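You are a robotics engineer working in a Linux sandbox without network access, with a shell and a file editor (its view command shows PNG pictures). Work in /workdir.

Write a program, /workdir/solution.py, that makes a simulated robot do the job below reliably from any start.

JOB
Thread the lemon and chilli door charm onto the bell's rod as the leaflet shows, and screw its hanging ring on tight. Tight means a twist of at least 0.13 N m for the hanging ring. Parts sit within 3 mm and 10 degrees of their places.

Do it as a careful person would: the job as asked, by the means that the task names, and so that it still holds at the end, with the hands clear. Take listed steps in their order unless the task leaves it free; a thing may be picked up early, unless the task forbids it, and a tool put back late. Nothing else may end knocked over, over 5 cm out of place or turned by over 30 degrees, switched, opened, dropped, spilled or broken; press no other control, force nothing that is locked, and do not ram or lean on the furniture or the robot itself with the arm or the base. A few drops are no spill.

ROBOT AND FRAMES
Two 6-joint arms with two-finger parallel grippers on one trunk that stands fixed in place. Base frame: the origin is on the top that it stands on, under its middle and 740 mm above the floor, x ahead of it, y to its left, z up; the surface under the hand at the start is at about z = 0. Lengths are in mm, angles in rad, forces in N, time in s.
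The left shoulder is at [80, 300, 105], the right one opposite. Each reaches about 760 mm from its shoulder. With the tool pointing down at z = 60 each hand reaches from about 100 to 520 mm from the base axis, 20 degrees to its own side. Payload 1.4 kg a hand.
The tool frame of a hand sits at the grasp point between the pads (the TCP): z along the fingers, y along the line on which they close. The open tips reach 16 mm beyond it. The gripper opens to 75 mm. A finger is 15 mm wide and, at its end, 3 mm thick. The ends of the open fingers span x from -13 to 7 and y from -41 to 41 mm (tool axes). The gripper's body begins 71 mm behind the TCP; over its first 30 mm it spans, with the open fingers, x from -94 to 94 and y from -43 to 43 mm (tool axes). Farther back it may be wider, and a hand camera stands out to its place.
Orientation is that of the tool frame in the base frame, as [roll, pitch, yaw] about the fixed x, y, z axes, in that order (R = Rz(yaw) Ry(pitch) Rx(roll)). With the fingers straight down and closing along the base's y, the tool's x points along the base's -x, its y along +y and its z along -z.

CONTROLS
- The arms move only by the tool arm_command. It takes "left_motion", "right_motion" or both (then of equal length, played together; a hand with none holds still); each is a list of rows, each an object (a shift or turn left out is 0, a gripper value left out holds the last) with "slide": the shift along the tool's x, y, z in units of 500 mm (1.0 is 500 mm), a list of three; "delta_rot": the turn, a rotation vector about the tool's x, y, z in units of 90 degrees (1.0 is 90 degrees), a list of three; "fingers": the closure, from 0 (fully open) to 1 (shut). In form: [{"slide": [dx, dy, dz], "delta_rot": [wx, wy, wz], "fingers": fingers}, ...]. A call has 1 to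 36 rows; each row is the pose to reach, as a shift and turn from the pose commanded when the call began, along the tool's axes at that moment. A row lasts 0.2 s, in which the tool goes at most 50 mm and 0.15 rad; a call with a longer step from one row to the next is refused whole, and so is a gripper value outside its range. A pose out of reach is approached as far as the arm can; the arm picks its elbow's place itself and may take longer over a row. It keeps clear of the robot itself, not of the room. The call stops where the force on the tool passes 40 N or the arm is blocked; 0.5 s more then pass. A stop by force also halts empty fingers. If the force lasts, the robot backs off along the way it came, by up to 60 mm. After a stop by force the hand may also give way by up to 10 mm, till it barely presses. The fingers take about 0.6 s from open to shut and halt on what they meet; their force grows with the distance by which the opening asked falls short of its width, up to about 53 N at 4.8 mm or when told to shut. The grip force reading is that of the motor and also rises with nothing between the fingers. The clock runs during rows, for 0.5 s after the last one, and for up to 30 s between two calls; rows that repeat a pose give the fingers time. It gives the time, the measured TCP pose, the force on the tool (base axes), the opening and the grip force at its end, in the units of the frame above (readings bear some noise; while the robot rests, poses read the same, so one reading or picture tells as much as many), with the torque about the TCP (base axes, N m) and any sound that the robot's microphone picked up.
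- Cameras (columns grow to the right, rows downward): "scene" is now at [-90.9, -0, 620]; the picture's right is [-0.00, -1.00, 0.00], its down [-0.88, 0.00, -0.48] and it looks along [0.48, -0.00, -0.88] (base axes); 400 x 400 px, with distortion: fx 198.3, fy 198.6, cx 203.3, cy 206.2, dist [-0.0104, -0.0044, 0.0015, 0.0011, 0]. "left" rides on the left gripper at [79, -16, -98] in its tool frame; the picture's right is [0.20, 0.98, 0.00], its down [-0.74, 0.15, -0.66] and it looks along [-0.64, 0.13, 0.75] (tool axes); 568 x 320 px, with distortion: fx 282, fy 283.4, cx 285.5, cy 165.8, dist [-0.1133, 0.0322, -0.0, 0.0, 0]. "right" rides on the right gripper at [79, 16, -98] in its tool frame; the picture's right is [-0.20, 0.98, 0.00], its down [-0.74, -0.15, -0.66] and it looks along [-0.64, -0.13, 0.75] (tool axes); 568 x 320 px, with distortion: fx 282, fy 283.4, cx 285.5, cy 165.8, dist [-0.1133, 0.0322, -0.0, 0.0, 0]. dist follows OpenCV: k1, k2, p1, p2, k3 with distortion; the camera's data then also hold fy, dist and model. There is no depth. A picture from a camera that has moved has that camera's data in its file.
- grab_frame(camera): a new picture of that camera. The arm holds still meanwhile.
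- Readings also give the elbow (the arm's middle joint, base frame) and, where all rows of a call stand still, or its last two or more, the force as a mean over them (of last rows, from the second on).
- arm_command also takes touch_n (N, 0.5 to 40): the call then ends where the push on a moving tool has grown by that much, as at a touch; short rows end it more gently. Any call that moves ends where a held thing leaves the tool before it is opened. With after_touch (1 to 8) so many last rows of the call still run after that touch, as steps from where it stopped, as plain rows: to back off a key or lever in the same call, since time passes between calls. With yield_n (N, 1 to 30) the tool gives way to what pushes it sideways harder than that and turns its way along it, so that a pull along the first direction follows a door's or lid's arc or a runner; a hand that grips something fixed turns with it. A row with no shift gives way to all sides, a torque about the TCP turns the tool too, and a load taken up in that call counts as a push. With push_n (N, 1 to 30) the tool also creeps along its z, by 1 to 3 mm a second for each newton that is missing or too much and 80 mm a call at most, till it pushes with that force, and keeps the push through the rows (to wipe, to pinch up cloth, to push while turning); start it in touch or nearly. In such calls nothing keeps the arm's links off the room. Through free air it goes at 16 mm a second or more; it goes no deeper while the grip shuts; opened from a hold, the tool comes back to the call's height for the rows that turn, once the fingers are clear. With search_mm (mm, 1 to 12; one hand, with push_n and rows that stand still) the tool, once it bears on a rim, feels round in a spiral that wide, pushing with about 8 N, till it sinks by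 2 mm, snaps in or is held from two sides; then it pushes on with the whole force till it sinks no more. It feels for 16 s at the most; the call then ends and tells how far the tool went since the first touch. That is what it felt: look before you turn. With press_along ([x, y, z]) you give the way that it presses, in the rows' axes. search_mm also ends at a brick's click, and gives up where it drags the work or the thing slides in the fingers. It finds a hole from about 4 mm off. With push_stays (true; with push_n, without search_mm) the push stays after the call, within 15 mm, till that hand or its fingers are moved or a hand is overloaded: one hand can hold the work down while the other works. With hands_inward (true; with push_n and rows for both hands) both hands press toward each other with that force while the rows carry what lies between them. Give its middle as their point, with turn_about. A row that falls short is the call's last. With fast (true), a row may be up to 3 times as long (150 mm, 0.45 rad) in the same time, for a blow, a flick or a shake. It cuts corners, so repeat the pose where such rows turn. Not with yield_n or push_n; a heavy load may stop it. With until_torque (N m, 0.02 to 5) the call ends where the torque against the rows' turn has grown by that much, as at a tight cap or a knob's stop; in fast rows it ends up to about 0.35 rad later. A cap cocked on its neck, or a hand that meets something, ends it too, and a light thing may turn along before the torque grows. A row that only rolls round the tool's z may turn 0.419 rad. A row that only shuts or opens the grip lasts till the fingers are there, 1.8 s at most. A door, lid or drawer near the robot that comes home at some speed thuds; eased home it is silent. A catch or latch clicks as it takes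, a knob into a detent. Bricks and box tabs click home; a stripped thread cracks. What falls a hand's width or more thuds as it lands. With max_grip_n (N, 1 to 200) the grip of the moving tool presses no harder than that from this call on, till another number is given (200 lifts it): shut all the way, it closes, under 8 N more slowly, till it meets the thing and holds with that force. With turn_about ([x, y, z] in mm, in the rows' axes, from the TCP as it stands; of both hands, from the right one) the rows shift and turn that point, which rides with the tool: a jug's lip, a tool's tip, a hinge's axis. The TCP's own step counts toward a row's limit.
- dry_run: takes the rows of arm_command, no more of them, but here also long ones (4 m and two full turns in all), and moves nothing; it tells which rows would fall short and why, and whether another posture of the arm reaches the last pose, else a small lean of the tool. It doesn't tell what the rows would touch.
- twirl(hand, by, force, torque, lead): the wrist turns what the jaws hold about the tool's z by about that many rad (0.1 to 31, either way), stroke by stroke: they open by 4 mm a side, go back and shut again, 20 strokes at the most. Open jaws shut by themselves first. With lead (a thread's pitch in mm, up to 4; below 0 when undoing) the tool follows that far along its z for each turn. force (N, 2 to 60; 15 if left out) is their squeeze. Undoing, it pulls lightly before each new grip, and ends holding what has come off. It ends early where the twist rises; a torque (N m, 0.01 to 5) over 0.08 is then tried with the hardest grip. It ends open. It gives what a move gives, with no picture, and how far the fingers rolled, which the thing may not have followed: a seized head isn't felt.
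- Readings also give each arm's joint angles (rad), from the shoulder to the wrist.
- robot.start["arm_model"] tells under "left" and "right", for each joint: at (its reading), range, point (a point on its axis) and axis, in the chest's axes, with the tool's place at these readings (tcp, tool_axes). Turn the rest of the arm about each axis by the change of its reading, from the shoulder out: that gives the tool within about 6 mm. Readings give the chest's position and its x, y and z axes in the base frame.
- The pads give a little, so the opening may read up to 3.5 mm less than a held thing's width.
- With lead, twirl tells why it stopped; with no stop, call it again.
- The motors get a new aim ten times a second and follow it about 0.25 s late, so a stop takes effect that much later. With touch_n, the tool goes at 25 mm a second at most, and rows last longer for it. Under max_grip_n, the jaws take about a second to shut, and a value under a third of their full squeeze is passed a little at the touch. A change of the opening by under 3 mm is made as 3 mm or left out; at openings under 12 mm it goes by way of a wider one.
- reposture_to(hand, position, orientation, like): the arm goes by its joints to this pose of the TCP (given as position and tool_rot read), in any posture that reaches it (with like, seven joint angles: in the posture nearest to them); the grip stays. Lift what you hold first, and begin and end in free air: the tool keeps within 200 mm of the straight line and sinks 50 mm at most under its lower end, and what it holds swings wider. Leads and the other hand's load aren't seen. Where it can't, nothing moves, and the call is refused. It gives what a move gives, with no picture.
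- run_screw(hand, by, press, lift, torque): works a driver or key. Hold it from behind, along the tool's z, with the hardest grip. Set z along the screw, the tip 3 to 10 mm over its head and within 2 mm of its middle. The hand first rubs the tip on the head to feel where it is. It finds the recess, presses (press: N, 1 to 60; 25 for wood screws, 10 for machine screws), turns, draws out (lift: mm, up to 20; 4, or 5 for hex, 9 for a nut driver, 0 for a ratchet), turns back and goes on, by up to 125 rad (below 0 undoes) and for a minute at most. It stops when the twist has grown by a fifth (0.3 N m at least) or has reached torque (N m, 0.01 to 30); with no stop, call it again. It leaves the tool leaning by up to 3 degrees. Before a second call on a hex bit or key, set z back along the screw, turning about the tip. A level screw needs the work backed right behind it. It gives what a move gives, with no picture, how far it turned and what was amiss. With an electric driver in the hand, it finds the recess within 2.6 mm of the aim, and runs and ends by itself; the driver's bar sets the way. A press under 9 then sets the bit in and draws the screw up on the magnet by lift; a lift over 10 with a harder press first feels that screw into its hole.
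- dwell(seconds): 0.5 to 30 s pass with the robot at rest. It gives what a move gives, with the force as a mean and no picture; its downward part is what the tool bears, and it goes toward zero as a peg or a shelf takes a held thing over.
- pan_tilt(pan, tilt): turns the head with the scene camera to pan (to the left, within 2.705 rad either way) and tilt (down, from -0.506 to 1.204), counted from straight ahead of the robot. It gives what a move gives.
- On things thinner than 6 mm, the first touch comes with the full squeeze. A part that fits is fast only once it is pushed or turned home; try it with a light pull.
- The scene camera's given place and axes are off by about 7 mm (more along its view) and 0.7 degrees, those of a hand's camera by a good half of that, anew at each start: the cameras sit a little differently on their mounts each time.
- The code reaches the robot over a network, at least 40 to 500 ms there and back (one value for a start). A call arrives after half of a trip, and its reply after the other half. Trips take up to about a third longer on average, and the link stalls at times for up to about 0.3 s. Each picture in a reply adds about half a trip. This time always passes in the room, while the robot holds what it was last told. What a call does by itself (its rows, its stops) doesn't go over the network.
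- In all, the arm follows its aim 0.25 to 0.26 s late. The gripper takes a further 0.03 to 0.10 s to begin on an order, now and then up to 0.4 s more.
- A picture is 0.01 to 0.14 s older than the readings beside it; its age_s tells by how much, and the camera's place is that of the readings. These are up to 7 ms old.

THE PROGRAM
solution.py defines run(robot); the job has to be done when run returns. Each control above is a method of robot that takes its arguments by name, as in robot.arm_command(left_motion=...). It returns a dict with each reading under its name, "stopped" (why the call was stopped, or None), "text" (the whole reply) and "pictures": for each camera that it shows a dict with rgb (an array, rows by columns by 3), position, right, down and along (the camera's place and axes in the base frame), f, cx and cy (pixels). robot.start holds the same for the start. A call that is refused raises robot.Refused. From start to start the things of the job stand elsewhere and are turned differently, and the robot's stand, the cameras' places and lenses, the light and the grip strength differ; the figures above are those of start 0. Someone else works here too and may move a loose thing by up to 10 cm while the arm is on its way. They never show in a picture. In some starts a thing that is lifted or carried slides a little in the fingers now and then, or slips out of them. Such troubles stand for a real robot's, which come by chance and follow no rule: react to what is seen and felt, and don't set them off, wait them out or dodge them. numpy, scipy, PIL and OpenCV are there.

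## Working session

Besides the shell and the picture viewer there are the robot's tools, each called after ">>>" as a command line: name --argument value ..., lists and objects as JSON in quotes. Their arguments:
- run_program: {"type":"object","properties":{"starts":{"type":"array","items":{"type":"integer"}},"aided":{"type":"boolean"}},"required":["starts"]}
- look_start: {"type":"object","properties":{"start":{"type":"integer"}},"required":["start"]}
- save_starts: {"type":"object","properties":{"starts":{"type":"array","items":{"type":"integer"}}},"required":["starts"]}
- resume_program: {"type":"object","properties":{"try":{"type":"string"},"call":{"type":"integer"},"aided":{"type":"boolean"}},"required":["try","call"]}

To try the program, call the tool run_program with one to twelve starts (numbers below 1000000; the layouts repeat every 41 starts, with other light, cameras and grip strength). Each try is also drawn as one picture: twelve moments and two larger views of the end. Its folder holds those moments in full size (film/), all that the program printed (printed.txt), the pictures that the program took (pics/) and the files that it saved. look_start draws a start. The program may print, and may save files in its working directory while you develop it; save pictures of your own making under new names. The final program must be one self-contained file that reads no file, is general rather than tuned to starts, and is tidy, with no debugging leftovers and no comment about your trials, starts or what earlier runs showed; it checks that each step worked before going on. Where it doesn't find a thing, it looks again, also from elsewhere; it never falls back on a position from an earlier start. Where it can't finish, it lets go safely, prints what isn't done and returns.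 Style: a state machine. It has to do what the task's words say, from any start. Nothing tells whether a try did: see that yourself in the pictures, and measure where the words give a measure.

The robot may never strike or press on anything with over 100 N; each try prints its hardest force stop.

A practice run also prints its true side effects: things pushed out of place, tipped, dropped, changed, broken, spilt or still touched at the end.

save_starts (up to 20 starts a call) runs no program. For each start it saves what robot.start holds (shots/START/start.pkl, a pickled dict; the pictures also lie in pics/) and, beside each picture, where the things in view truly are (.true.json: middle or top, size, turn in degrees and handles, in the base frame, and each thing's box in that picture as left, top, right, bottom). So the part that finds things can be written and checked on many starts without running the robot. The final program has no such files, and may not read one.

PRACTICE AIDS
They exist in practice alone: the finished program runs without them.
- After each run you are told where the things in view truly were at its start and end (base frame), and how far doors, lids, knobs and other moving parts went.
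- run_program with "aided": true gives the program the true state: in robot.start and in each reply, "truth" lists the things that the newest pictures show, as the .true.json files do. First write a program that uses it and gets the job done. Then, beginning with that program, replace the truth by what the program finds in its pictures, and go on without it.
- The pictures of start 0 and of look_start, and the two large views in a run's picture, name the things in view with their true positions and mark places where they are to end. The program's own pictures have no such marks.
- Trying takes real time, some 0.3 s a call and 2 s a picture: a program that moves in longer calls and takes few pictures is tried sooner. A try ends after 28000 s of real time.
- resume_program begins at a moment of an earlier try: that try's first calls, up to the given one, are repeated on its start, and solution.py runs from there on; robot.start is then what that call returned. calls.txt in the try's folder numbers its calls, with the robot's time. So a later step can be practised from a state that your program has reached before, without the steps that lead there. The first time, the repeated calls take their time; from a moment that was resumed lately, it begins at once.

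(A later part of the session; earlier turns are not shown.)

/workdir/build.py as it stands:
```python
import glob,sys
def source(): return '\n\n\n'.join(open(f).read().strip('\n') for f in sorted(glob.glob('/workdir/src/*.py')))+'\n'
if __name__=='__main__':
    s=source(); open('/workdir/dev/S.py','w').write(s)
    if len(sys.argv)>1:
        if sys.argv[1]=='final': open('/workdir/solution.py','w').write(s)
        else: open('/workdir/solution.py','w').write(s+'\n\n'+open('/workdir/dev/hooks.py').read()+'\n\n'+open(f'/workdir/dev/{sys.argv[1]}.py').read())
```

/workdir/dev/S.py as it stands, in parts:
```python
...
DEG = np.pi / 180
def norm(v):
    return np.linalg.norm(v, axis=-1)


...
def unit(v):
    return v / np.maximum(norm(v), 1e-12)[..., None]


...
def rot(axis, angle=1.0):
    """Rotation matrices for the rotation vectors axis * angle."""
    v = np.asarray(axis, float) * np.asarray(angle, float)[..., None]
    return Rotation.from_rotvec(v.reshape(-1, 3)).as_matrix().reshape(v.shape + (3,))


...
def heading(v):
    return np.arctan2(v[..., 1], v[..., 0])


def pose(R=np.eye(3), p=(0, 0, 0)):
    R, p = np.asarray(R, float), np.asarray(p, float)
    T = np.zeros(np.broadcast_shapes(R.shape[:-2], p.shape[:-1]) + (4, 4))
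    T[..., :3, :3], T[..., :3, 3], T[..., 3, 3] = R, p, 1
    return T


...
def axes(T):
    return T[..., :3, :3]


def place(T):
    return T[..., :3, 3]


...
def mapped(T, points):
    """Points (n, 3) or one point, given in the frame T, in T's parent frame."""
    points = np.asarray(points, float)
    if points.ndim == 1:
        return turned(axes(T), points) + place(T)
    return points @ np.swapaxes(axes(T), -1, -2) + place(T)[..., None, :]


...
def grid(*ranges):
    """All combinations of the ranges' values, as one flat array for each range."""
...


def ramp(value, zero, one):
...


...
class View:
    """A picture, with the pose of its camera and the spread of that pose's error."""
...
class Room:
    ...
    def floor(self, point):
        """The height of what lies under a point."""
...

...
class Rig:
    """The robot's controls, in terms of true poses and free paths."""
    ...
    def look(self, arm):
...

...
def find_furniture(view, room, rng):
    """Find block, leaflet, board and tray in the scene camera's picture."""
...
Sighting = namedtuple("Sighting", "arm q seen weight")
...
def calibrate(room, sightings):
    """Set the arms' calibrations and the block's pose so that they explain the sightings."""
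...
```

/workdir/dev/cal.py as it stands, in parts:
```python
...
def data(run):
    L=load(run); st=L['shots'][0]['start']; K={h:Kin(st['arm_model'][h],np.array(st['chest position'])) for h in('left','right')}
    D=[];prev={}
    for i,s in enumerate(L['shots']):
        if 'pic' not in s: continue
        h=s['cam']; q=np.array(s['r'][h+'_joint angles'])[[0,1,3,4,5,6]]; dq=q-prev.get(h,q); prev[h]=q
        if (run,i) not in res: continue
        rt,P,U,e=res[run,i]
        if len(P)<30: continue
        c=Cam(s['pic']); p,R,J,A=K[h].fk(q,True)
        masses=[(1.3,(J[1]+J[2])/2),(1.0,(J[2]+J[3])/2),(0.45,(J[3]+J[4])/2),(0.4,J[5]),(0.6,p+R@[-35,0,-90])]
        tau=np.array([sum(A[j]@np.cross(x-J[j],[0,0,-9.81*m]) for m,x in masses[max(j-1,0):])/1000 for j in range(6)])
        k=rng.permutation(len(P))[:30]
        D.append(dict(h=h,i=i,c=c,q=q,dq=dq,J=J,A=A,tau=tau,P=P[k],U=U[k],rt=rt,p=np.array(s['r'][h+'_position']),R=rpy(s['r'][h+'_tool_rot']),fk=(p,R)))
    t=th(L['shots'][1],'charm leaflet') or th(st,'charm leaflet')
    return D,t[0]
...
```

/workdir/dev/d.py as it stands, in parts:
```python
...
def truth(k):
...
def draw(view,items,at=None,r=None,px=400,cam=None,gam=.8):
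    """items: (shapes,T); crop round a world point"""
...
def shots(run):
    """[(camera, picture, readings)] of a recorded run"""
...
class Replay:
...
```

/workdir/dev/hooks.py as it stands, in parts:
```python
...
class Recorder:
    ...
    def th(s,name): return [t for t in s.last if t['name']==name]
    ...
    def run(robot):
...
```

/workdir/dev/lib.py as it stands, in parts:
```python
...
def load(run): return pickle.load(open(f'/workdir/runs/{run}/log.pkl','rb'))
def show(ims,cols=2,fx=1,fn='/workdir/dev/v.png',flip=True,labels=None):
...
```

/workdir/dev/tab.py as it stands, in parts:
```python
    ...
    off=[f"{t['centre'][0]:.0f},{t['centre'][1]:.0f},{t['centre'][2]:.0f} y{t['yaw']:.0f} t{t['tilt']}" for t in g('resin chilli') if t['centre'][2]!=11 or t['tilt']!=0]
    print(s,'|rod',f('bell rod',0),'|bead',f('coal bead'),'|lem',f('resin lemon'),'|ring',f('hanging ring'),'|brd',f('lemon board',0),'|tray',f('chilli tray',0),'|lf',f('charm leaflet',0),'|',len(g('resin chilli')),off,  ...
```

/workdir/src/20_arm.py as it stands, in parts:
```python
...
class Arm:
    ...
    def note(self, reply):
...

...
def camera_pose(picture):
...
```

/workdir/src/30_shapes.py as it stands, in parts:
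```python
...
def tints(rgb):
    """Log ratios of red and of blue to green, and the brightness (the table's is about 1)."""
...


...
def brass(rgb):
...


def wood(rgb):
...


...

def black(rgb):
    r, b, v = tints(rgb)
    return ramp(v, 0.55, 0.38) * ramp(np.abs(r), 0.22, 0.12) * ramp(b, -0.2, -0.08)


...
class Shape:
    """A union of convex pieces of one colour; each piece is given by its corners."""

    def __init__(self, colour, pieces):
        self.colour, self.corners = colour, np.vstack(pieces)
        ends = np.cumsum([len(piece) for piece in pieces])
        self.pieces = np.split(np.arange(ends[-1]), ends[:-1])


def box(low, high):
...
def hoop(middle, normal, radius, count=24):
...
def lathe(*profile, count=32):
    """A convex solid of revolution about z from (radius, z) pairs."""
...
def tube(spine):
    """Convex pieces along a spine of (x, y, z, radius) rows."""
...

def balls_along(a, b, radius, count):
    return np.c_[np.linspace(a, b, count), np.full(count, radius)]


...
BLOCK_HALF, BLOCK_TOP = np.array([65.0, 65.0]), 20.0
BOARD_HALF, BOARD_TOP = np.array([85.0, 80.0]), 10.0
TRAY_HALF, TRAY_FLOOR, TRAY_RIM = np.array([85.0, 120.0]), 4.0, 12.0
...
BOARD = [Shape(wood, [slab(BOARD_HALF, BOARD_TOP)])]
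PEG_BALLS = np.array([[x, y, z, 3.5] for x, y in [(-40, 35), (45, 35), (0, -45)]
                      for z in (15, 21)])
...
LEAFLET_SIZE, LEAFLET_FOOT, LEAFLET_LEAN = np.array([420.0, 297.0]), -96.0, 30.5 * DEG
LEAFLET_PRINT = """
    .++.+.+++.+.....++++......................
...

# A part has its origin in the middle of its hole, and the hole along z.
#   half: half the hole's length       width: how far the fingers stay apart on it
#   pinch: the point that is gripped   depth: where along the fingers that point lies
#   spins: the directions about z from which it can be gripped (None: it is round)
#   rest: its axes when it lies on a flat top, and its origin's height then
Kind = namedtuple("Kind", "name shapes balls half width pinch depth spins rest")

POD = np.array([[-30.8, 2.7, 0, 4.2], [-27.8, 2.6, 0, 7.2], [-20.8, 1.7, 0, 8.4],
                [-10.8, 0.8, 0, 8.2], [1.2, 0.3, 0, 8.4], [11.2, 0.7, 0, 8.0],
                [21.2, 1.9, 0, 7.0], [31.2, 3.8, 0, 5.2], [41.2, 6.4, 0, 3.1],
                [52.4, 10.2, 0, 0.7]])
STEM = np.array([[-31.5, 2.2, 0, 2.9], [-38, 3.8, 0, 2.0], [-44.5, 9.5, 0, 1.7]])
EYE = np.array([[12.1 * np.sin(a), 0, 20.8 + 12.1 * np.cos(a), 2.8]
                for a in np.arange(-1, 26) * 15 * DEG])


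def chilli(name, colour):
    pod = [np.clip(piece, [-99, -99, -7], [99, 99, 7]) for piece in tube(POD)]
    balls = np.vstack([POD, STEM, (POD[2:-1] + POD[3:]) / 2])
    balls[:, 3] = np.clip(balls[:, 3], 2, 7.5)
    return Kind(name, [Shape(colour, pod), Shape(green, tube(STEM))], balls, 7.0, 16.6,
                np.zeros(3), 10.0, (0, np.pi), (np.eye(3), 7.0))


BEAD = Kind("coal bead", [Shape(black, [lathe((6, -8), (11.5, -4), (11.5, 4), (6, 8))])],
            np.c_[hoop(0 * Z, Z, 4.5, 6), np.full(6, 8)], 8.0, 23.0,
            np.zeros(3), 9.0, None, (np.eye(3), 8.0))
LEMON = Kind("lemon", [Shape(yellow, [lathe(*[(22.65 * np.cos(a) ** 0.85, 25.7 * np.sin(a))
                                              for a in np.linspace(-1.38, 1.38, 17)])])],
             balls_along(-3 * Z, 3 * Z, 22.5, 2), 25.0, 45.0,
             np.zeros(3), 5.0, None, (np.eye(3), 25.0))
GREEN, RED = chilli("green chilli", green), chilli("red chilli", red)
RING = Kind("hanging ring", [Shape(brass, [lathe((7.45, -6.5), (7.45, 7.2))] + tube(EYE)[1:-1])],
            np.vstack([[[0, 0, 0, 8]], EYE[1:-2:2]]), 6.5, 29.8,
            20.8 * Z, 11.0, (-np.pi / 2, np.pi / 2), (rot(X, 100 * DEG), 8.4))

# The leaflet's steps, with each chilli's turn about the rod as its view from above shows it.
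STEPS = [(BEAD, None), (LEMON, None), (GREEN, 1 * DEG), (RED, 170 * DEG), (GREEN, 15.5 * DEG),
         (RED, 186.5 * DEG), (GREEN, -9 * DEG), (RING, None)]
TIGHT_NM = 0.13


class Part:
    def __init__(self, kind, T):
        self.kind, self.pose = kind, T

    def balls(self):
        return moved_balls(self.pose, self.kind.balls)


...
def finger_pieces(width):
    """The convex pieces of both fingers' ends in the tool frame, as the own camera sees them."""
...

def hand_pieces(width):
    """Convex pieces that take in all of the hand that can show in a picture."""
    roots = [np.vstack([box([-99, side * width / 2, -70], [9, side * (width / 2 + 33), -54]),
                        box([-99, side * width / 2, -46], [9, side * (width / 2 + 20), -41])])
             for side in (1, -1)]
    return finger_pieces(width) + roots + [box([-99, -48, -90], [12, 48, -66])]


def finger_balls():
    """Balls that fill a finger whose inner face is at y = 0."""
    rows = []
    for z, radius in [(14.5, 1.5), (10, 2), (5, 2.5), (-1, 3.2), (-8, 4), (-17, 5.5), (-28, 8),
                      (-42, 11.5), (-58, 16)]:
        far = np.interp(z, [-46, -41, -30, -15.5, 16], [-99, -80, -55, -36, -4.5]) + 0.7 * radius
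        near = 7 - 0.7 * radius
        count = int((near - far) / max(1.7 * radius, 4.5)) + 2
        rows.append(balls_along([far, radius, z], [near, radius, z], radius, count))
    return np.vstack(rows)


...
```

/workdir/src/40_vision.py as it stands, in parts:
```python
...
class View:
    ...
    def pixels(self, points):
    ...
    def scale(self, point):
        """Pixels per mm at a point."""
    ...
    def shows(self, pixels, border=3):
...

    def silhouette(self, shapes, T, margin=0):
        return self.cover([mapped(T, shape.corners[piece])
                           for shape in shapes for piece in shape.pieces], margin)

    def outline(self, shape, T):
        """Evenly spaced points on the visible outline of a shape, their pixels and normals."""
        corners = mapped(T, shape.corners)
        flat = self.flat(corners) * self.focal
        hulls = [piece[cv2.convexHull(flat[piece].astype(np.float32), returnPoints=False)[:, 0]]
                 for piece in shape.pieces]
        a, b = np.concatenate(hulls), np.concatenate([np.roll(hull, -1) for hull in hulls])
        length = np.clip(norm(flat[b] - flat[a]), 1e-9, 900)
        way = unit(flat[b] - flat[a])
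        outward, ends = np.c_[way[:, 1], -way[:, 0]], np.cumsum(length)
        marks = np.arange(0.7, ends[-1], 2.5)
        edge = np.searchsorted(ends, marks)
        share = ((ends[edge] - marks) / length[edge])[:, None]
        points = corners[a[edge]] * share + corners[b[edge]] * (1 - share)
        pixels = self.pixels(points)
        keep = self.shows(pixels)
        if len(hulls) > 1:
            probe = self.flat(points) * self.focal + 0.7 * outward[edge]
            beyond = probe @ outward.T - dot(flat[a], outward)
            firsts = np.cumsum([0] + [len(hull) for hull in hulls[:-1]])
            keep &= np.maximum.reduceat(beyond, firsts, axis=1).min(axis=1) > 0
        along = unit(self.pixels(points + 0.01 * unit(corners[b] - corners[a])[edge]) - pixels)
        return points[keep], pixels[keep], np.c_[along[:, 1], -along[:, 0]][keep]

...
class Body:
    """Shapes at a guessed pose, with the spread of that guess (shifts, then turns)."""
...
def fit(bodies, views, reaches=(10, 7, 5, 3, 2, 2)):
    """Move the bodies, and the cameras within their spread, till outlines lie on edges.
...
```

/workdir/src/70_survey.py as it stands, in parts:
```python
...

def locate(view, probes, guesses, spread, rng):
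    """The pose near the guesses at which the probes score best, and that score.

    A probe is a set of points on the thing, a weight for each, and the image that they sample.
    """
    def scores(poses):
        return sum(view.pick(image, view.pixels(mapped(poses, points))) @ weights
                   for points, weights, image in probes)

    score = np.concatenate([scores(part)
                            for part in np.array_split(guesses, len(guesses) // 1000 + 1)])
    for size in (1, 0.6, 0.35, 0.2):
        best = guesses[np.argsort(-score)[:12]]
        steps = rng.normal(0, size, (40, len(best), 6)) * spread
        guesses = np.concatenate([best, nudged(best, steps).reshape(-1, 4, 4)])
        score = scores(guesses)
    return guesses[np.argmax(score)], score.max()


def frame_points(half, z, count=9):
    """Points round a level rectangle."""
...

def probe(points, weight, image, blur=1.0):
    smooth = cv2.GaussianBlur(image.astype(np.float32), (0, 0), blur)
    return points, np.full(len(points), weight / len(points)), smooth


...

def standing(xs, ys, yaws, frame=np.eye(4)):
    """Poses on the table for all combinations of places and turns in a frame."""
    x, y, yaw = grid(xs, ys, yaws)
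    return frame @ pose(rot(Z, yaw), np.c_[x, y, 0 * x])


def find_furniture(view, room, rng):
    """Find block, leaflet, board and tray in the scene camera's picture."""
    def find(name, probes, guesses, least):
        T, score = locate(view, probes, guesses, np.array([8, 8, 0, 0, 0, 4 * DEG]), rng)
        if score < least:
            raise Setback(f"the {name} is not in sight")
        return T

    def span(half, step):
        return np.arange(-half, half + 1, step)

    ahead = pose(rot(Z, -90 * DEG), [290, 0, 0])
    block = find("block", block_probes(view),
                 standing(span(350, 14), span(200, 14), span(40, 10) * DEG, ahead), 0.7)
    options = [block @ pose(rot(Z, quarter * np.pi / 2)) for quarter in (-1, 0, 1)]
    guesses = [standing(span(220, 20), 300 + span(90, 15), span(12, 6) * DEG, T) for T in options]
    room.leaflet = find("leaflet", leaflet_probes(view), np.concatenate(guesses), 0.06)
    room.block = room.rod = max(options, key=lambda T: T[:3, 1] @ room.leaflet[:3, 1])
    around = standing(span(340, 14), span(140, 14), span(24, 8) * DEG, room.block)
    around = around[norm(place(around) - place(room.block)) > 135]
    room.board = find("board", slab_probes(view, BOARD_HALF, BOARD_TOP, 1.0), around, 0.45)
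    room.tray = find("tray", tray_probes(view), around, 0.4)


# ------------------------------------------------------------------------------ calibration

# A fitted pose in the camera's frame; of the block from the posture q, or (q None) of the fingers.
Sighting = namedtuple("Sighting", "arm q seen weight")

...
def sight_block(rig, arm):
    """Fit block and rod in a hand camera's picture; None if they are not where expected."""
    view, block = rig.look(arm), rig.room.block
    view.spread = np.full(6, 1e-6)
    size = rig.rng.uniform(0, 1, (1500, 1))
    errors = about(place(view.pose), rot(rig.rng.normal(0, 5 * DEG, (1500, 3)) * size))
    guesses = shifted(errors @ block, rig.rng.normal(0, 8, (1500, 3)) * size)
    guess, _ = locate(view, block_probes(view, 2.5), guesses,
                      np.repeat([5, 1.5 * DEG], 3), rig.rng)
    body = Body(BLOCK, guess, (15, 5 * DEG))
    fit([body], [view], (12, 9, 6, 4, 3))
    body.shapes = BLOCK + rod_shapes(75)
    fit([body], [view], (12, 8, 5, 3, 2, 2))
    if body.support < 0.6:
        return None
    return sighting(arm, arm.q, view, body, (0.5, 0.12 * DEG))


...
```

View /workdir/runs/011_start10/film.png

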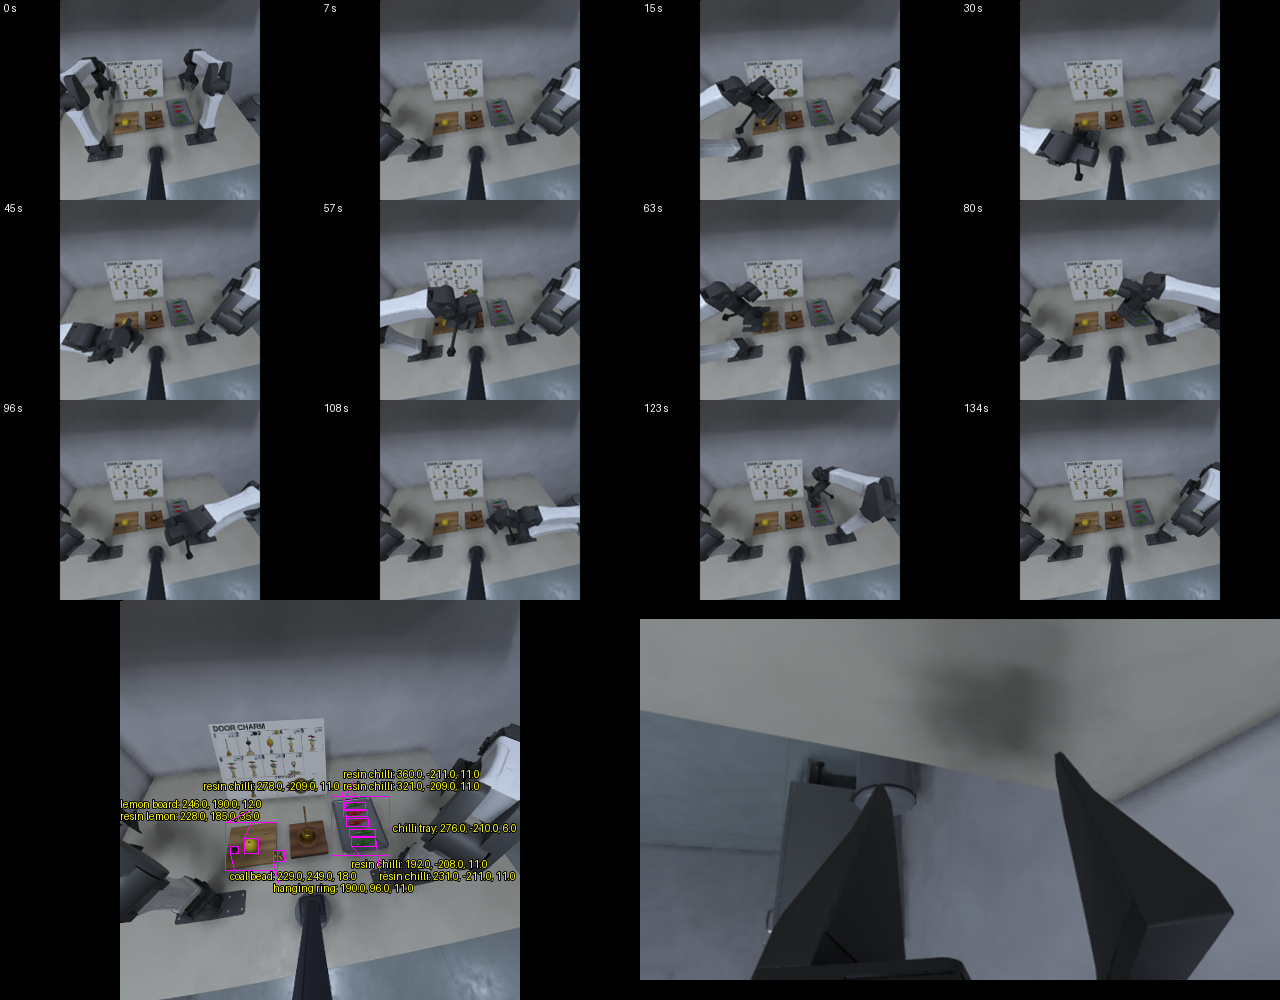

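```bash
cd /workdir/dev
python - <<'EOF'
from d import *
V=pickle.load(open('v10.pkl','rb')); print({k:len(v) for k,v in V.items()})
ims=[draw(v,[],[228,185,35],36,250) for v in V['lemon'][:5]]+[draw(v,[],[229,249,18],22,250) for v in V['bead'][:5]]+[draw(v,[],[190,96,11],32,250) for v in V['ring'][:5]]+[draw(v,[],[236,-10,45],42,250) for v in V['bell'][:5]]
show(ims,5)
EOF
python - <<'EOF'
import sys; sys.path.insert(0,'/workdir/dev')
from d import *
for k in range(41):
    T=truth(k); f=lambda n:' '.join(f"{int(t['centre'][0])},{int(t['centre'][1])},{int(t['centre'][2])} t{t['tilt']}" for t in th(T,n))
    b=th(T,'bell rod'); print(k,'rod',f('bell rod')[:-7],b[0]['yaw'] if b else '','|bead',f('coal bead'),'|lem',f('resin lemon'),'|ring',f('hanging ring'),'|',sum(t['centre'][2]<10 for t in th(T,'resin chilli')),sorted({t['tilt'] for t in th(T,'resin chilli')}))
EOF
```

```text
{'bead': 17, 'ring': 8, 'lemon': 8, 'bell': 2, 'tip': 4, 'chilli': 10, 'own': 8, 'hand': 9}
0 rod 236,-10 -90.0 |bead 378,241,10 t139 |lem 250,259,35 t0 |ring 338,200,8 t90 | 1 [0]
1 rod 286,90 -90.0 |bead 340,339,18 t0 |lem 277,304,35 t0 |ring 252,211,16 t100 | 1 [0]
2 rod 236,90 -90.0 |bead 312,365,18 t0 |lem 179,467,24 t55 |ring 189,207,15 t104 | 1 [0]
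3 rod 245,-52 -45.0 |bead 32,125,18 t0 |lem 158,153,35 t0 |ring 122,43,16 t100 | 1 [0]
4 rod 286,40 -90.0 |bead 374,258,18 t0 |lem 244,307,35 t0 |ring 241,229,9 t86 | 0 [0]
5 rod 236,90 -90.0 |bead 246,227,18 t0 |lem 230,484,22 t101 |ring 177,245,13 t90 | 1 [0]
6 rod 286,90 -90.0 |bead 250,366,18 t0 |lem 420,298,22 t79 |ring 346,198,10 t83 | 1 [0]
7 rod 286,140 -90.0 |bead 264,326,18 t0 |lem 292,421,35 t0 |ring 213,300,13 t119 | 0 [0]
8 rod 236,40 -90.0 |bead 231,367,10 t139 |lem  |ring 265,246,16 t100 | 0 [0]
9 rod 286,40 -90.0 |bead 309,218,18 t0 |lem 349,298,35 t0 |ring 205,186,8 t87 | 1 [0]
10 rod 236,-10 -90.0 |bead 229,249,18 t0 |lem 228,185,35 t0 |ring 190,96,11 t80 | 0 [0]
11 rod 236,90 -90.0 |bead 306,294,18 t0 |lem 296,373,35 t0 |ring 177,198,8 t88 | 1 [0]
12 rod 236,-10 -90.0 |bead 251,171,18 t0 |lem 440,227,22 t79 |ring 313,103,9 t86 | 1 [0]
13 rod 286,-10 -90.0 |bead 385,175,10 t25 |lem 287,266,35 t0 |ring 235,142,16 t100 | 1 [0, 5]
14 rod 286,40 -90.0 |bead 222,335,11 t90 |lem 488,296,22 t79 |ring 333,325,12 t76 | 0 [0]
15 rod 236,90 -90.0 |bead 239,316,18 t0 |lem 413,352,22 t101 |ring 149,306,14 t114 | 0 [0]
16 rod 286,140 -90.0 |bead  |lem 365,337,35 t0 |ring 211,272,12 t122 | 1 [0]
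17 rod 286,40 -90.0 |bead 308,283,18 t0 |lem 251,170,35 t0 |ring 326,329,12 t122 | 0 [0]
18 rod 286,-60 -90.0 |bead 314,126,18 t0 |lem 362,210,35 t0 |ring 333,41,6 t100 | 1 [0, 10]
19 rod 236,40 -90.0 |bead 265,179,18 t0 |lem 310,270,35 t0 |ring 230,296,16 t100 | 0 [0]
20 rod 286,140 -90.0 |bead  |lem 348,326,35 t0 |ring 285,426,9 t110 | 1 [0]
21 rod 236,40 -90.0 |bead 214,297,18 t0 |lem 309,271,35 t0 |ring 157,260,12 t107 | 1 [0]
22 rod 286,40 -90.0 |bead 285,190,18 t0 |lem 373,270,35 t0 |ring 383,187,16 t100 | 1 [0]
23 rod 286,140 -90.0 |bead  |lem 281,325,35 t0 |ring 210,268,9 t85 | 1 [0]
24 rod 286,140 -90.0 |bead  |lem 313,410,35 t0 |ring 221,271,16 t100 | 1 [0]
25 rod 286,40 -90.0 |bead 251,313,18 t0 |lem 311,314,35 t0 |ring 315,180,16 t100 | 1 [0]
26 rod 286,40 -90.0 |bead 272,322,18 t0 |lem 360,298,35 t0 |ring 371,208,14 t110 | 1 [0]
27 rod 286,40 -90.0 |bead 266,264,18 t0 |lem  |ring 363,237,12 t122 | 1 [0]
28 rod 286,40 -90.0 |bead 178,182,10 t139 |lem 375,107,22 t79 |ring 271,191,16 t100 | 0 [0]
29 rod 286,40 -90.0 |bead 202,332,11 t53 |lem 259,154,35 t0 |ring 337,277,16 t100 | 1 [0]
30 rod 286,-10 -90.0 |bead 377,173,18 t0 |lem 306,187,35 t0 |ring 261,113,11 t79 | 1 [0]
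31 rod 286,40 -90.0 |bead 372,374,8 t180 |lem 294,257,35 t0 |ring 290,146,8 t87 | 1 [0]
32 rod 236,90 -90.0 |bead  |lem 347,472,22 t101 |ring 224,203,15 t104 | 2 [0]
33 rod 286,40 -90.0 |bead 231,184,18 t0 |lem 288,288,35 t0 |ring 308,183,16 t100 | 0 [0]
34 rod 286,40 -90.0 |bead 286,182,18 t0 |lem 295,259,35 t0 |ring 242,187,16 t100 | 1 [0]
35 rod 236,-10 -90.0 |bead 323,131,18 t0 |lem 285,215,35 t0 |ring 212,245,16 t100 | 1 [0]
36 rod 236,40 -90.0 |bead 203,218,18 t0 |lem 308,222,35 t0 |ring 325,333,9 t87 | 1 [0]
37 rod 286,-10 -90.0 |bead 387,91,10 t139 |lem 299,128,35 t0 |ring 309,267,16 t100 | 1 [0]
38 rod 286,40 -90.0 |bead 377,185,11 t52 |lem 281,197,35 t0 |ring 221,175,16 t100 | 0 [0]
39 rod 286,-10 -90.0 |bead 216,120,10 t43 |lem 348,190,35 t0 |ring 212,186,9 t85 | 0 [0]
40 rod 236,40 -90.0 |bead 223,331,11 t60 |lem 168,247,35 t0 |ring 332,149,6 t100 | 0 [0]
```

View /workdir/dev/v.png

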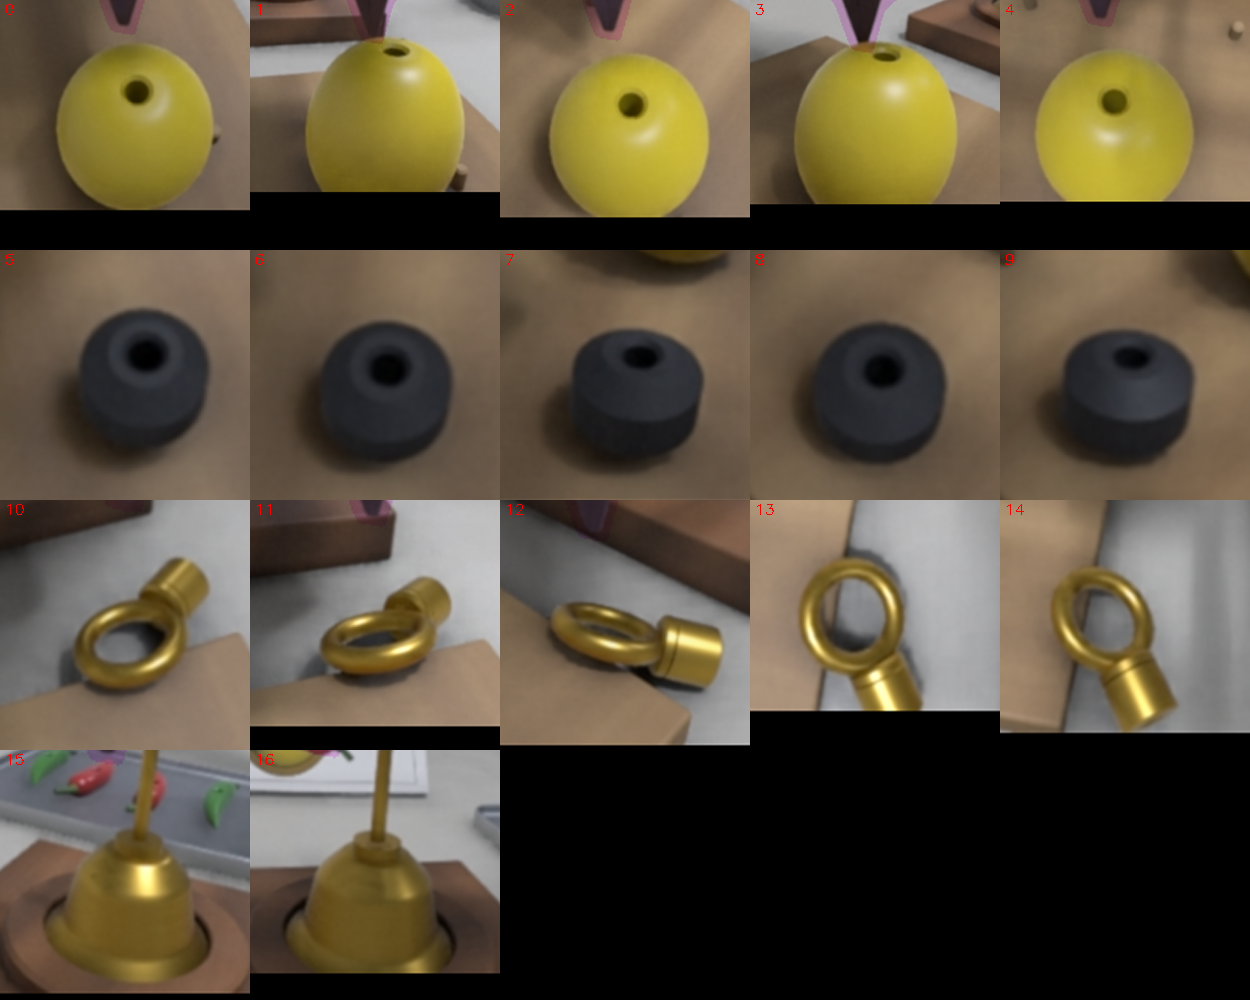

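```bash
cd /workdir/dev && cat >> d.py <<'EOF'
def calibrated(run):
    """rig with calibration from the stored sightings, and its hand views"""
    data=[d for d in pickle.load(open('/workdir/dev/sight.pkl','rb')) if d[0]==run]; rig=Rig(Replay(run)); st,sh=shots(run)
    p=[p for c,p,*_ in sh if c=='scene'][-1]; find_furniture(View(p,camera_pose(p),rig.gains['scene']),rig.room,rig.rng)
    calibrate(rig.room,[Sighting(rig.arms[d[1]=='right'],d[2],d[3],d[4]) for d in data]); V=[]
    for cam,p,r,i,_ in sh:
        if cam=='scene': continue
        for a in rig.arms: a.note(r)
        a=rig.arms[cam=='right']; rig.robot=type('R',(),{'grab_frame':lambda s,camera:{'pictures':{cam:p}}})(); V.append(rig.look(a))
    return rig,V
EOF
python - <<'EOF'
from d import *
for run in('011_start10','011_start4'):
    rig,V=calibrated(run); pickle.dump([a.calibration for a in rig.arms],open(f'cal_{run[9:]}.pkl','wb'))
show([draw(v,[]) for v in V[1:4]+V[11:17]],3)
EOF
```

```text
(no output)
```

View /workdir/dev/v.png

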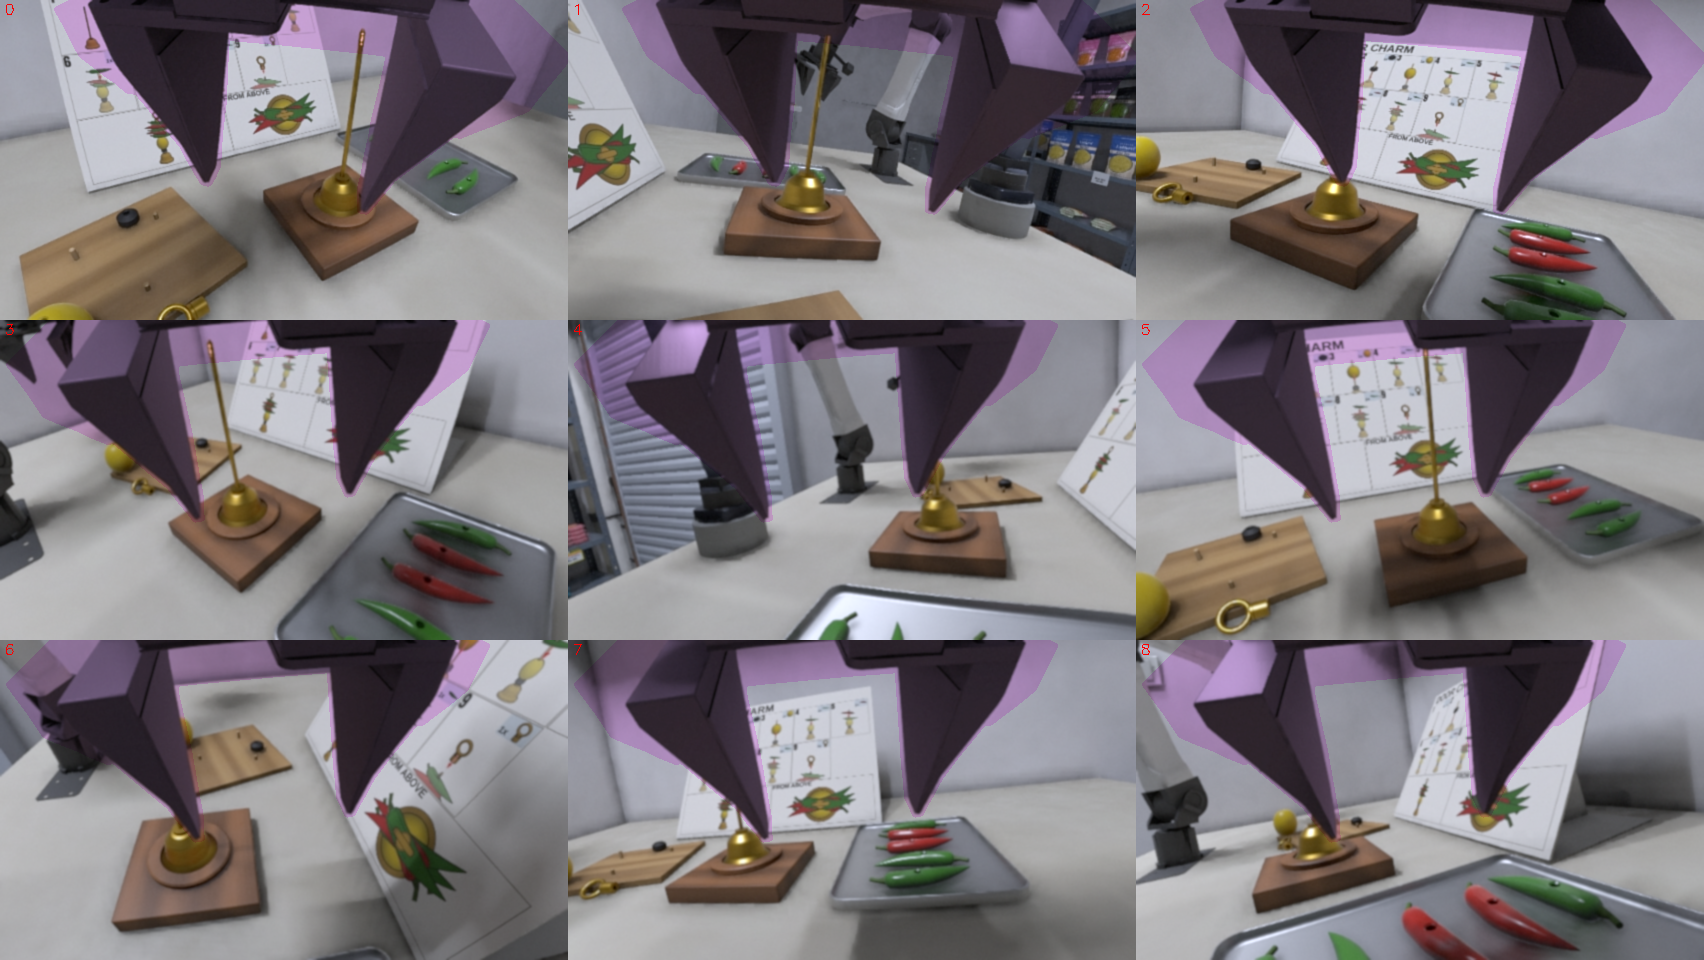

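```bash
cd /workdir && python - <<'EOF'
s=open('src/30_shapes.py').read()
a=s.index('def hand_pieces'); b=s.index('def finger_balls')
s=s[:a]+'''def hand_pieces(width):
    """Convex pieces that take in all of the hand that can show in a picture."""
    roots = [np.vstack([box([-75, side * (width / 2 + 5), -72], [9, side * (width / 2 + 18), -57]),
                        box([-20, side * (width / 2 + 5), -72], [9, side * (width / 2 + 31), -54])])
             for side in (1, -1)]
    return finger_pieces(width) + roots + [box([-85, -48, -90], [12, 48, -73])]


'''+s[b:]
open('src/30_shapes.py','w').write(s)
EOF
python build.py; cd dev; python - <<'EOF'
from d import *
rig,V=calibrated('011_start4'); W=pickle.load(open('v10.pkl','rb'))['own']
ims=[]
for vs in (V[1:10],V[11:]):
    v=vs[0]; v.image=np.max([x.image for x in vs],0); ims.append(draw(v,[],px=500))
st,sh=shots('010_start10') if 0 else (None,None)
show(ims,2)
EOF
```

```text
(no output)
```

View /workdir/dev/v.png

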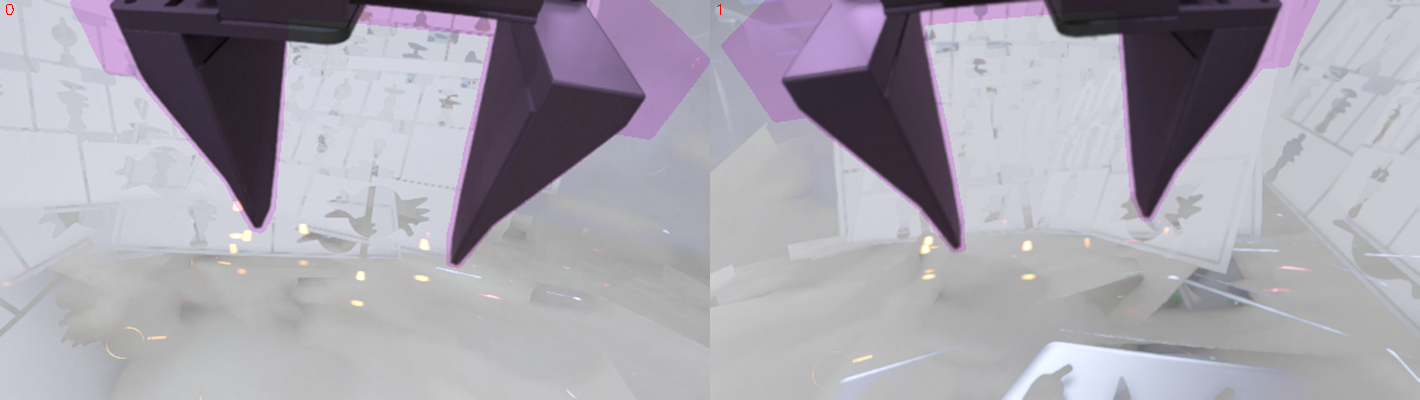

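```bash
cd /workdir && python - <<'EOF'
s=open('src/30_shapes.py').read()
s=s.replace("[box([-85, -48, -90], [12, 48, -73])]","[box([-85, -48, -90], [12, 48, -70])]")
s=s.replace('''def black(rgb):''','''def steel(rgb):
    r, b, _ = tints(rgb)
    return ramp(b - r, -0.05, 0.1)


def shade(rgb):
    return ramp(rgb[..., 1], 0.6, 0.3)


def pitch_dark(rgb):
    return ramp(rgb[..., 1], 0.2, 0.08)


def black(rgb):''')
s=s.replace('''    """A union of convex pieces of one colour; each piece is given by its corners."""

    def __init__(self, colour, pieces):
        self.colour, self.corners = colour, np.vstack(pieces)
''','''    """A union of convex pieces of one colour; each piece is given by its corners.

    A flat mark on a surface is seen only from the side that it is facing.
    """

    def __init__(self, colour, pieces, facing=None):
        self.colour, self.corners, self.facing = colour, np.vstack(pieces), facing
''')
s=s.replace('''def balls_along(''','''def mouths(colour, radius, half):
    """The two dark ends of a hole along z."""
    return [Shape(colour, [hoop(half * end, Z, radius)], end) for end in (Z, -Z)]


def balls_along(''')
s=s.replace('''PEG_BALLS =''','''TRAY = [Shape(steel, [np.vstack([hoop([*(corner * (TRAY_HALF - 12)), z], Z, radius)
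                                 for corner in itertools.product((1, -1), (1, -1))
                                 for z, radius in [(0, 9), (11, 12)]])])]
PEG_BALLS =''')
a=s.index('# A part has its origin'); b=s.index('# The leaflet\'s steps')
s=s[:a]+'''# A part has its origin in the middle of its hole, and the hole along z.
#   shapes, mouths: what is seen of it      balls: what it fills
#   core: balls that touch its outline from whatever side it is seen, the fattest first
#   half: half the hole's length            rests: its poses when it lies on a flat top
#   round: whether it looks the same when spun about its hole or turned end for end
Kind = namedtuple("Kind", "name shapes mouths balls core half rests round")

POD = np.array([[-30.8, 2.7, 0, 4.2], [-27.8, 2.6, 0, 7.2], [-20.8, 1.7, 0, 8.4],
                [-10.8, 0.8, 0, 8.2], [1.2, 0.3, 0, 8.4], [11.2, 0.7, 0, 8.0],
                [21.2, 1.9, 0, 7.0], [31.2, 3.8, 0, 5.2], [41.2, 6.4, 0, 3.1],
                [52.4, 10.2, 0, 0.7]])
STEM = np.array([[-31.5, 2.2, 0, 2.9], [-38, 3.8, 0, 2.0], [-44.5, 9.5, 0, 1.7]])
EYE = np.array([[12.1 * np.sin(a), 0, 20.8 + 12.1 * np.cos(a), 2.8]
                for a in np.arange(-1, 26) * 15 * DEG])


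def resting(*tilts_and_heights):
    return np.array([pose(rot(X, tilt * DEG), height * Z) for tilt, height in tilts_and_heights])


def chilli(name, colour):
    pod = [np.clip(piece, [-99, -99, -7], [99, 99, 7]) for piece in tube(POD)]
    balls = np.vstack([POD, STEM, (POD[2:-1] + POD[3:]) / 2])
    balls[:, 3] = np.clip(balls[:, 3], 2, 7.5)
    return Kind(name, [Shape(colour, pod), Shape(green, tube(STEM))], [], balls,
                POD[[4, 1, 2, 3, 5, 6, 7, 8, 9]], 7.0, resting((0, 7), (180, 7)), False)


BEAD = Kind("coal bead", [Shape(black, [lathe((6, -8), (11.5, -4), (11.5, 4), (6, 8))])],
            mouths(pitch_dark, 3.7, 7.2), np.c_[hoop(0 * Z, Z, 4.5, 6), np.full(6, 7.7)],
            np.array([[0, 0, 0, 10.3]]), 8.0, resting((0, 8), (45, 10.5), (90, 11.3)), True)
LEMON = Kind("lemon", [Shape(yellow, [lathe(*[(22.65 * np.cos(a) ** 0.85, 25.7 * np.sin(a))
                                              for a in np.linspace(-1.38, 1.38, 17)])])],
             mouths(shade, 3.7, 23.8), balls_along(-3 * Z, 3 * Z, 22.5, 2),
             np.array([[0, 0, 0, 22.6]]), 25.0, resting((0, 25), (50, 24), (90, 22.4)), True)
GREEN, RED = chilli("green chilli", green), chilli("red chilli", red)
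RING = Kind("hanging ring", [Shape(brass, [lathe((7.45, -6.5), (7.45, 7.2))] + tube(EYE)[1:-1])],
            [], np.vstack([[[0, 0, 0, 8]], EYE[1:-2:2]]), np.vstack([[[0, 0, 0, 7.2]], EYE[1:-2:2]]),
            6.5, resting((100, 8.4), (78, 8.6), (120, 14)), False)
KINDS = [LEMON, RED, GREEN, RING, BEAD]

'''+s[b:]
s=s.replace('''class Part:
    def __init__(self, kind, T):
        self.kind, self.pose = kind, T
''','''class Part:
    def __init__(self, kind, T, score=0.0):
        self.kind, self.pose, self.score = kind, T, score
''')
open('src/30_shapes.py','w').write(s)

s=open('src/40_vision.py').read()
s=s.replace('''        corners = mapped(T, shape.corners)
        flat = self.flat(corners) * self.focal
''','''        corners = mapped(T, shape.corners)
        if shape.facing is not None:
            if unit(place(self.pose) - corners[0]) @ axes(T) @ shape.facing < 0.45:
                return corners[:0], None, None
        flat = self.flat(corners) * self.focal
''')
s=s.replace('''    def silhouette(self''','''    def cover_balls(self, balls):
        mask = np.zeros_like(self.hidden)
        ahead = (balls[:, :3] - place(self.pose)) @ self.pose[:3, 2] > balls[:, 3] + 10
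        balls = balls[ahead & (norm(self.flat(balls[:, :3])) < 1.5)]
        radii = balls[:, 3] * self.scale(balls[:, :3]) * np.hypot(1, norm(self.flat(balls[:, :3])))
        for pixel, radius in zip(self.pixels(balls[:, :3]), radii):
            cv2.circle(mask, tuple(int(v) for v in np.rint(pixel)), int(radius + 1.5), 1, -1)
        return mask

    def silhouette(self''')
open('src/40_vision.py','w').write(s)

s=open('src/70_survey.py').read()
s=s.replace("def locate(view, probes, guesses","def locate(probes, guesses")
s=s.replace('''    A probe is a set of points on the thing, a weight for each, and the image that they sample.''','''    A probe is a view, an image made from it, points on the thing and a weight for each.''')
s=s.replace("for points, weights, image in probes)","for view, image, points, weights in probes)")
a=s.index('def probe('); b=s.index('def standing')
s=s[:a]+'''def probe(view, image, points, weight, blur=1.0):
    smooth = cv2.GaussianBlur(image.astype(np.float32), (0, 0), blur)
    return view, smooth, points, np.full(len(points), weight / len(points))


def slab_probes(view, half, top, blur=1.0):
    like = wood(view.image)
    return [probe(view, like, frame_points(half - 5, top), 1, blur),
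            probe(view, like, frame_points(half + 6, top), -0.5, blur),
            probe(view, like, frame_points(half + 6, 0), -0.5, blur)]


def block_probes(view, blur=1.0):
    bell = np.vstack([hoop(32 * Z, Z, 12, 6), [[0, 0, 50]]])
    return slab_probes(view, BLOCK_HALF, BLOCK_TOP, blur) + [
        probe(view, brass(view.image), bell, 0.4)]


def tray_probes(view):
    _, blue, level = tints(view.image)
    dip = cv2.morphologyEx(level, cv2.MORPH_BLACKHAT, np.ones((5, 5)))
    step = cv2.morphologyEx(level, cv2.MORPH_GRADIENT, np.ones((3, 3)))
    rim = ramp(dip, 0.02, 0.2) + ramp(step, 0.05, 0.35)
    bluish = ramp(blue, -0.02, 0.08)
    inside, outside = frame_points(TRAY_HALF - 12, TRAY_FLOOR), frame_points(TRAY_HALF + 12, 0)
    return [probe(view, rim, frame_points(TRAY_HALF, 6, 12), 1, 0.7),
            probe(view, rim, outside, -0.5), probe(view, bluish, outside, -0.5),
            probe(view, bluish, inside, 0.5), probe(view, wood(view.image), inside, -2)]


def leaflet_probes(view, scale=0.3):
    """The scale is the picture's, in pixels per mm at the card."""
    ink = np.array([[".+#".index(cell) for cell in row] for row in LEAFLET_PRINT], float)
    down, across = grid(*[(np.arange(n) + 0.5) / n for n in ink.shape])
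    card = np.c_[across - 0.5, 0 * down, 1 - down] * [LEAFLET_SIZE[0], 0, LEAFLET_SIZE[1]]
    darkest = np.where(view.hidden, 0, view.image.min(axis=2))
    paper = cv2.morphologyEx(darkest, cv2.MORPH_CLOSE, np.ones((2 * int(28 * scale) + 1,) * 2))
    seen = np.where(view.hidden, 0, 1 - darkest / (paper + 0.02))
    seen = cv2.GaussianBlur(seen, (0, 0), 4.3 * scale)
    seen[[0, -1]] = seen[:, [0, -1]] = 0
    return [(view, seen, mapped(LEAFLET_CARD, card), (ink - ink.mean()).ravel() / ink.sum())]


'''+s[b:]
s=s.replace("T, score = locate(view, probes, guesses,","T, score = locate(probes, guesses,")
s=s.replace("slab_probes(view, BOARD_HALF, BOARD_TOP, 1.0), around, 0.45)","slab_probes(view, BOARD_HALF, BOARD_TOP), around, 0.35)")
s=s.replace("locate(view, block_probes(view, 2.5), guesses,\n                      np.repeat([5, 1.5 * DEG], 3), rig.rng)","locate(block_probes(view, 2.5), guesses, np.repeat([5, 1.5 * DEG], 3), rig.rng)")
s=s.replace('''

# ------------------------------------------------------------------------------ calibration
''','''

def refine_furniture(views, room, rng):
    """Fit board, tray and leaflet in pictures of the calibrated hand cameras."""
    def refined(shapes, T):
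        body = Body(shapes, T, (12, 12, 0.01, 1e-4, 1e-4, 4 * DEG))
        fit([body], views, (14, 10, 7, 5, 3, 2))
        return body.pose if body.support > 0.25 else T

    room.board, room.tray = refined(BOARD, room.board), refined(TRAY, room.tray)
    middle = mapped(room.leaflet @ LEAFLET_CARD, 80 * Z)
    probes = [probe for view in views if view.shows(view.pixels(middle))
              for probe in leaflet_probes(view, view.scale(middle))]
    if probes:
        near = np.arange(-36, 37, 6)
        room.leaflet, _ = locate(probes, standing(near, near, near[::2] / 8 * DEG, room.leaflet),
                                 np.array([4, 4, 0, 0, 0, DEG]), rng)


# ------------------------------------------------------------------------------ calibration
''')
open('src/70_survey.py','w').write(s)
s=open('src/30_shapes.py').read()
s=s.replace('''LEAFLET_PRINT =''','''LEAFLET_CARD = pose(rot(X, -LEAFLET_LEAN), LEAFLET_FOOT * Y)
LEAFLET_PRINT =''')
open('src/30_shapes.py','w').write(s)
EOF
python build.py; cd dev; python - <<'EOF'
from d import *
for run in('011_start10','011_start4'):
    rig,V=calibrated(run); room=rig.room; T=truth(int(run[9:]))
    def rep():
        for n,P in(('lemon board',room.board),('chilli tray',room.tray),('charm leaflet',room.leaflet)):
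            t=th(T,n)[0]; print(n,place(P)[:2]-t['centre'][:2],round(heading(P[:3,0])/DEG-t['yaw'],1),end='; ')
        print()
    rep()
    for v in V: v.spread=np.repeat([1.2,.35*DEG],3)
    t=time.time(); refine_furniture(V[1:6]+V[11:16],room,rig.rng); rep(); print(time.time()-t)
card=[Shape(steel,[mapped(LEAFLET_CARD,box([-210,0,0],[210,1,297]))])]
show([draw(v,[(TRAY,room.tray),(BOARD,room.board),(card,room.leaflet)]) for v in V[1:2]+V[11:16]],3)
EOF
```

```text
lemon board [8.53 8.82] 0.4; chilli tray [15.13  6.92] -0.8; charm leaflet [20.27 14.15] -0.9; 
lemon board [-0.94  1.53] 0.1; chilli tray [ 2.06 -1.32] 0.0; charm leaflet [-1.13  2.24] 0.4; 
2.5231854915618896
lemon board [-12.45  11.29] 1.4; chilli tray [3.97 9.81] 1.3; charm leaflet [ 3.17 17.53] -0.2; 
lemon board [-1.16  0.79] 0.1; chilli tray [ 2.7  -0.85] 0.5; charm leaflet [-0.99  1.31] 1.3; 
1.390824556350708
```

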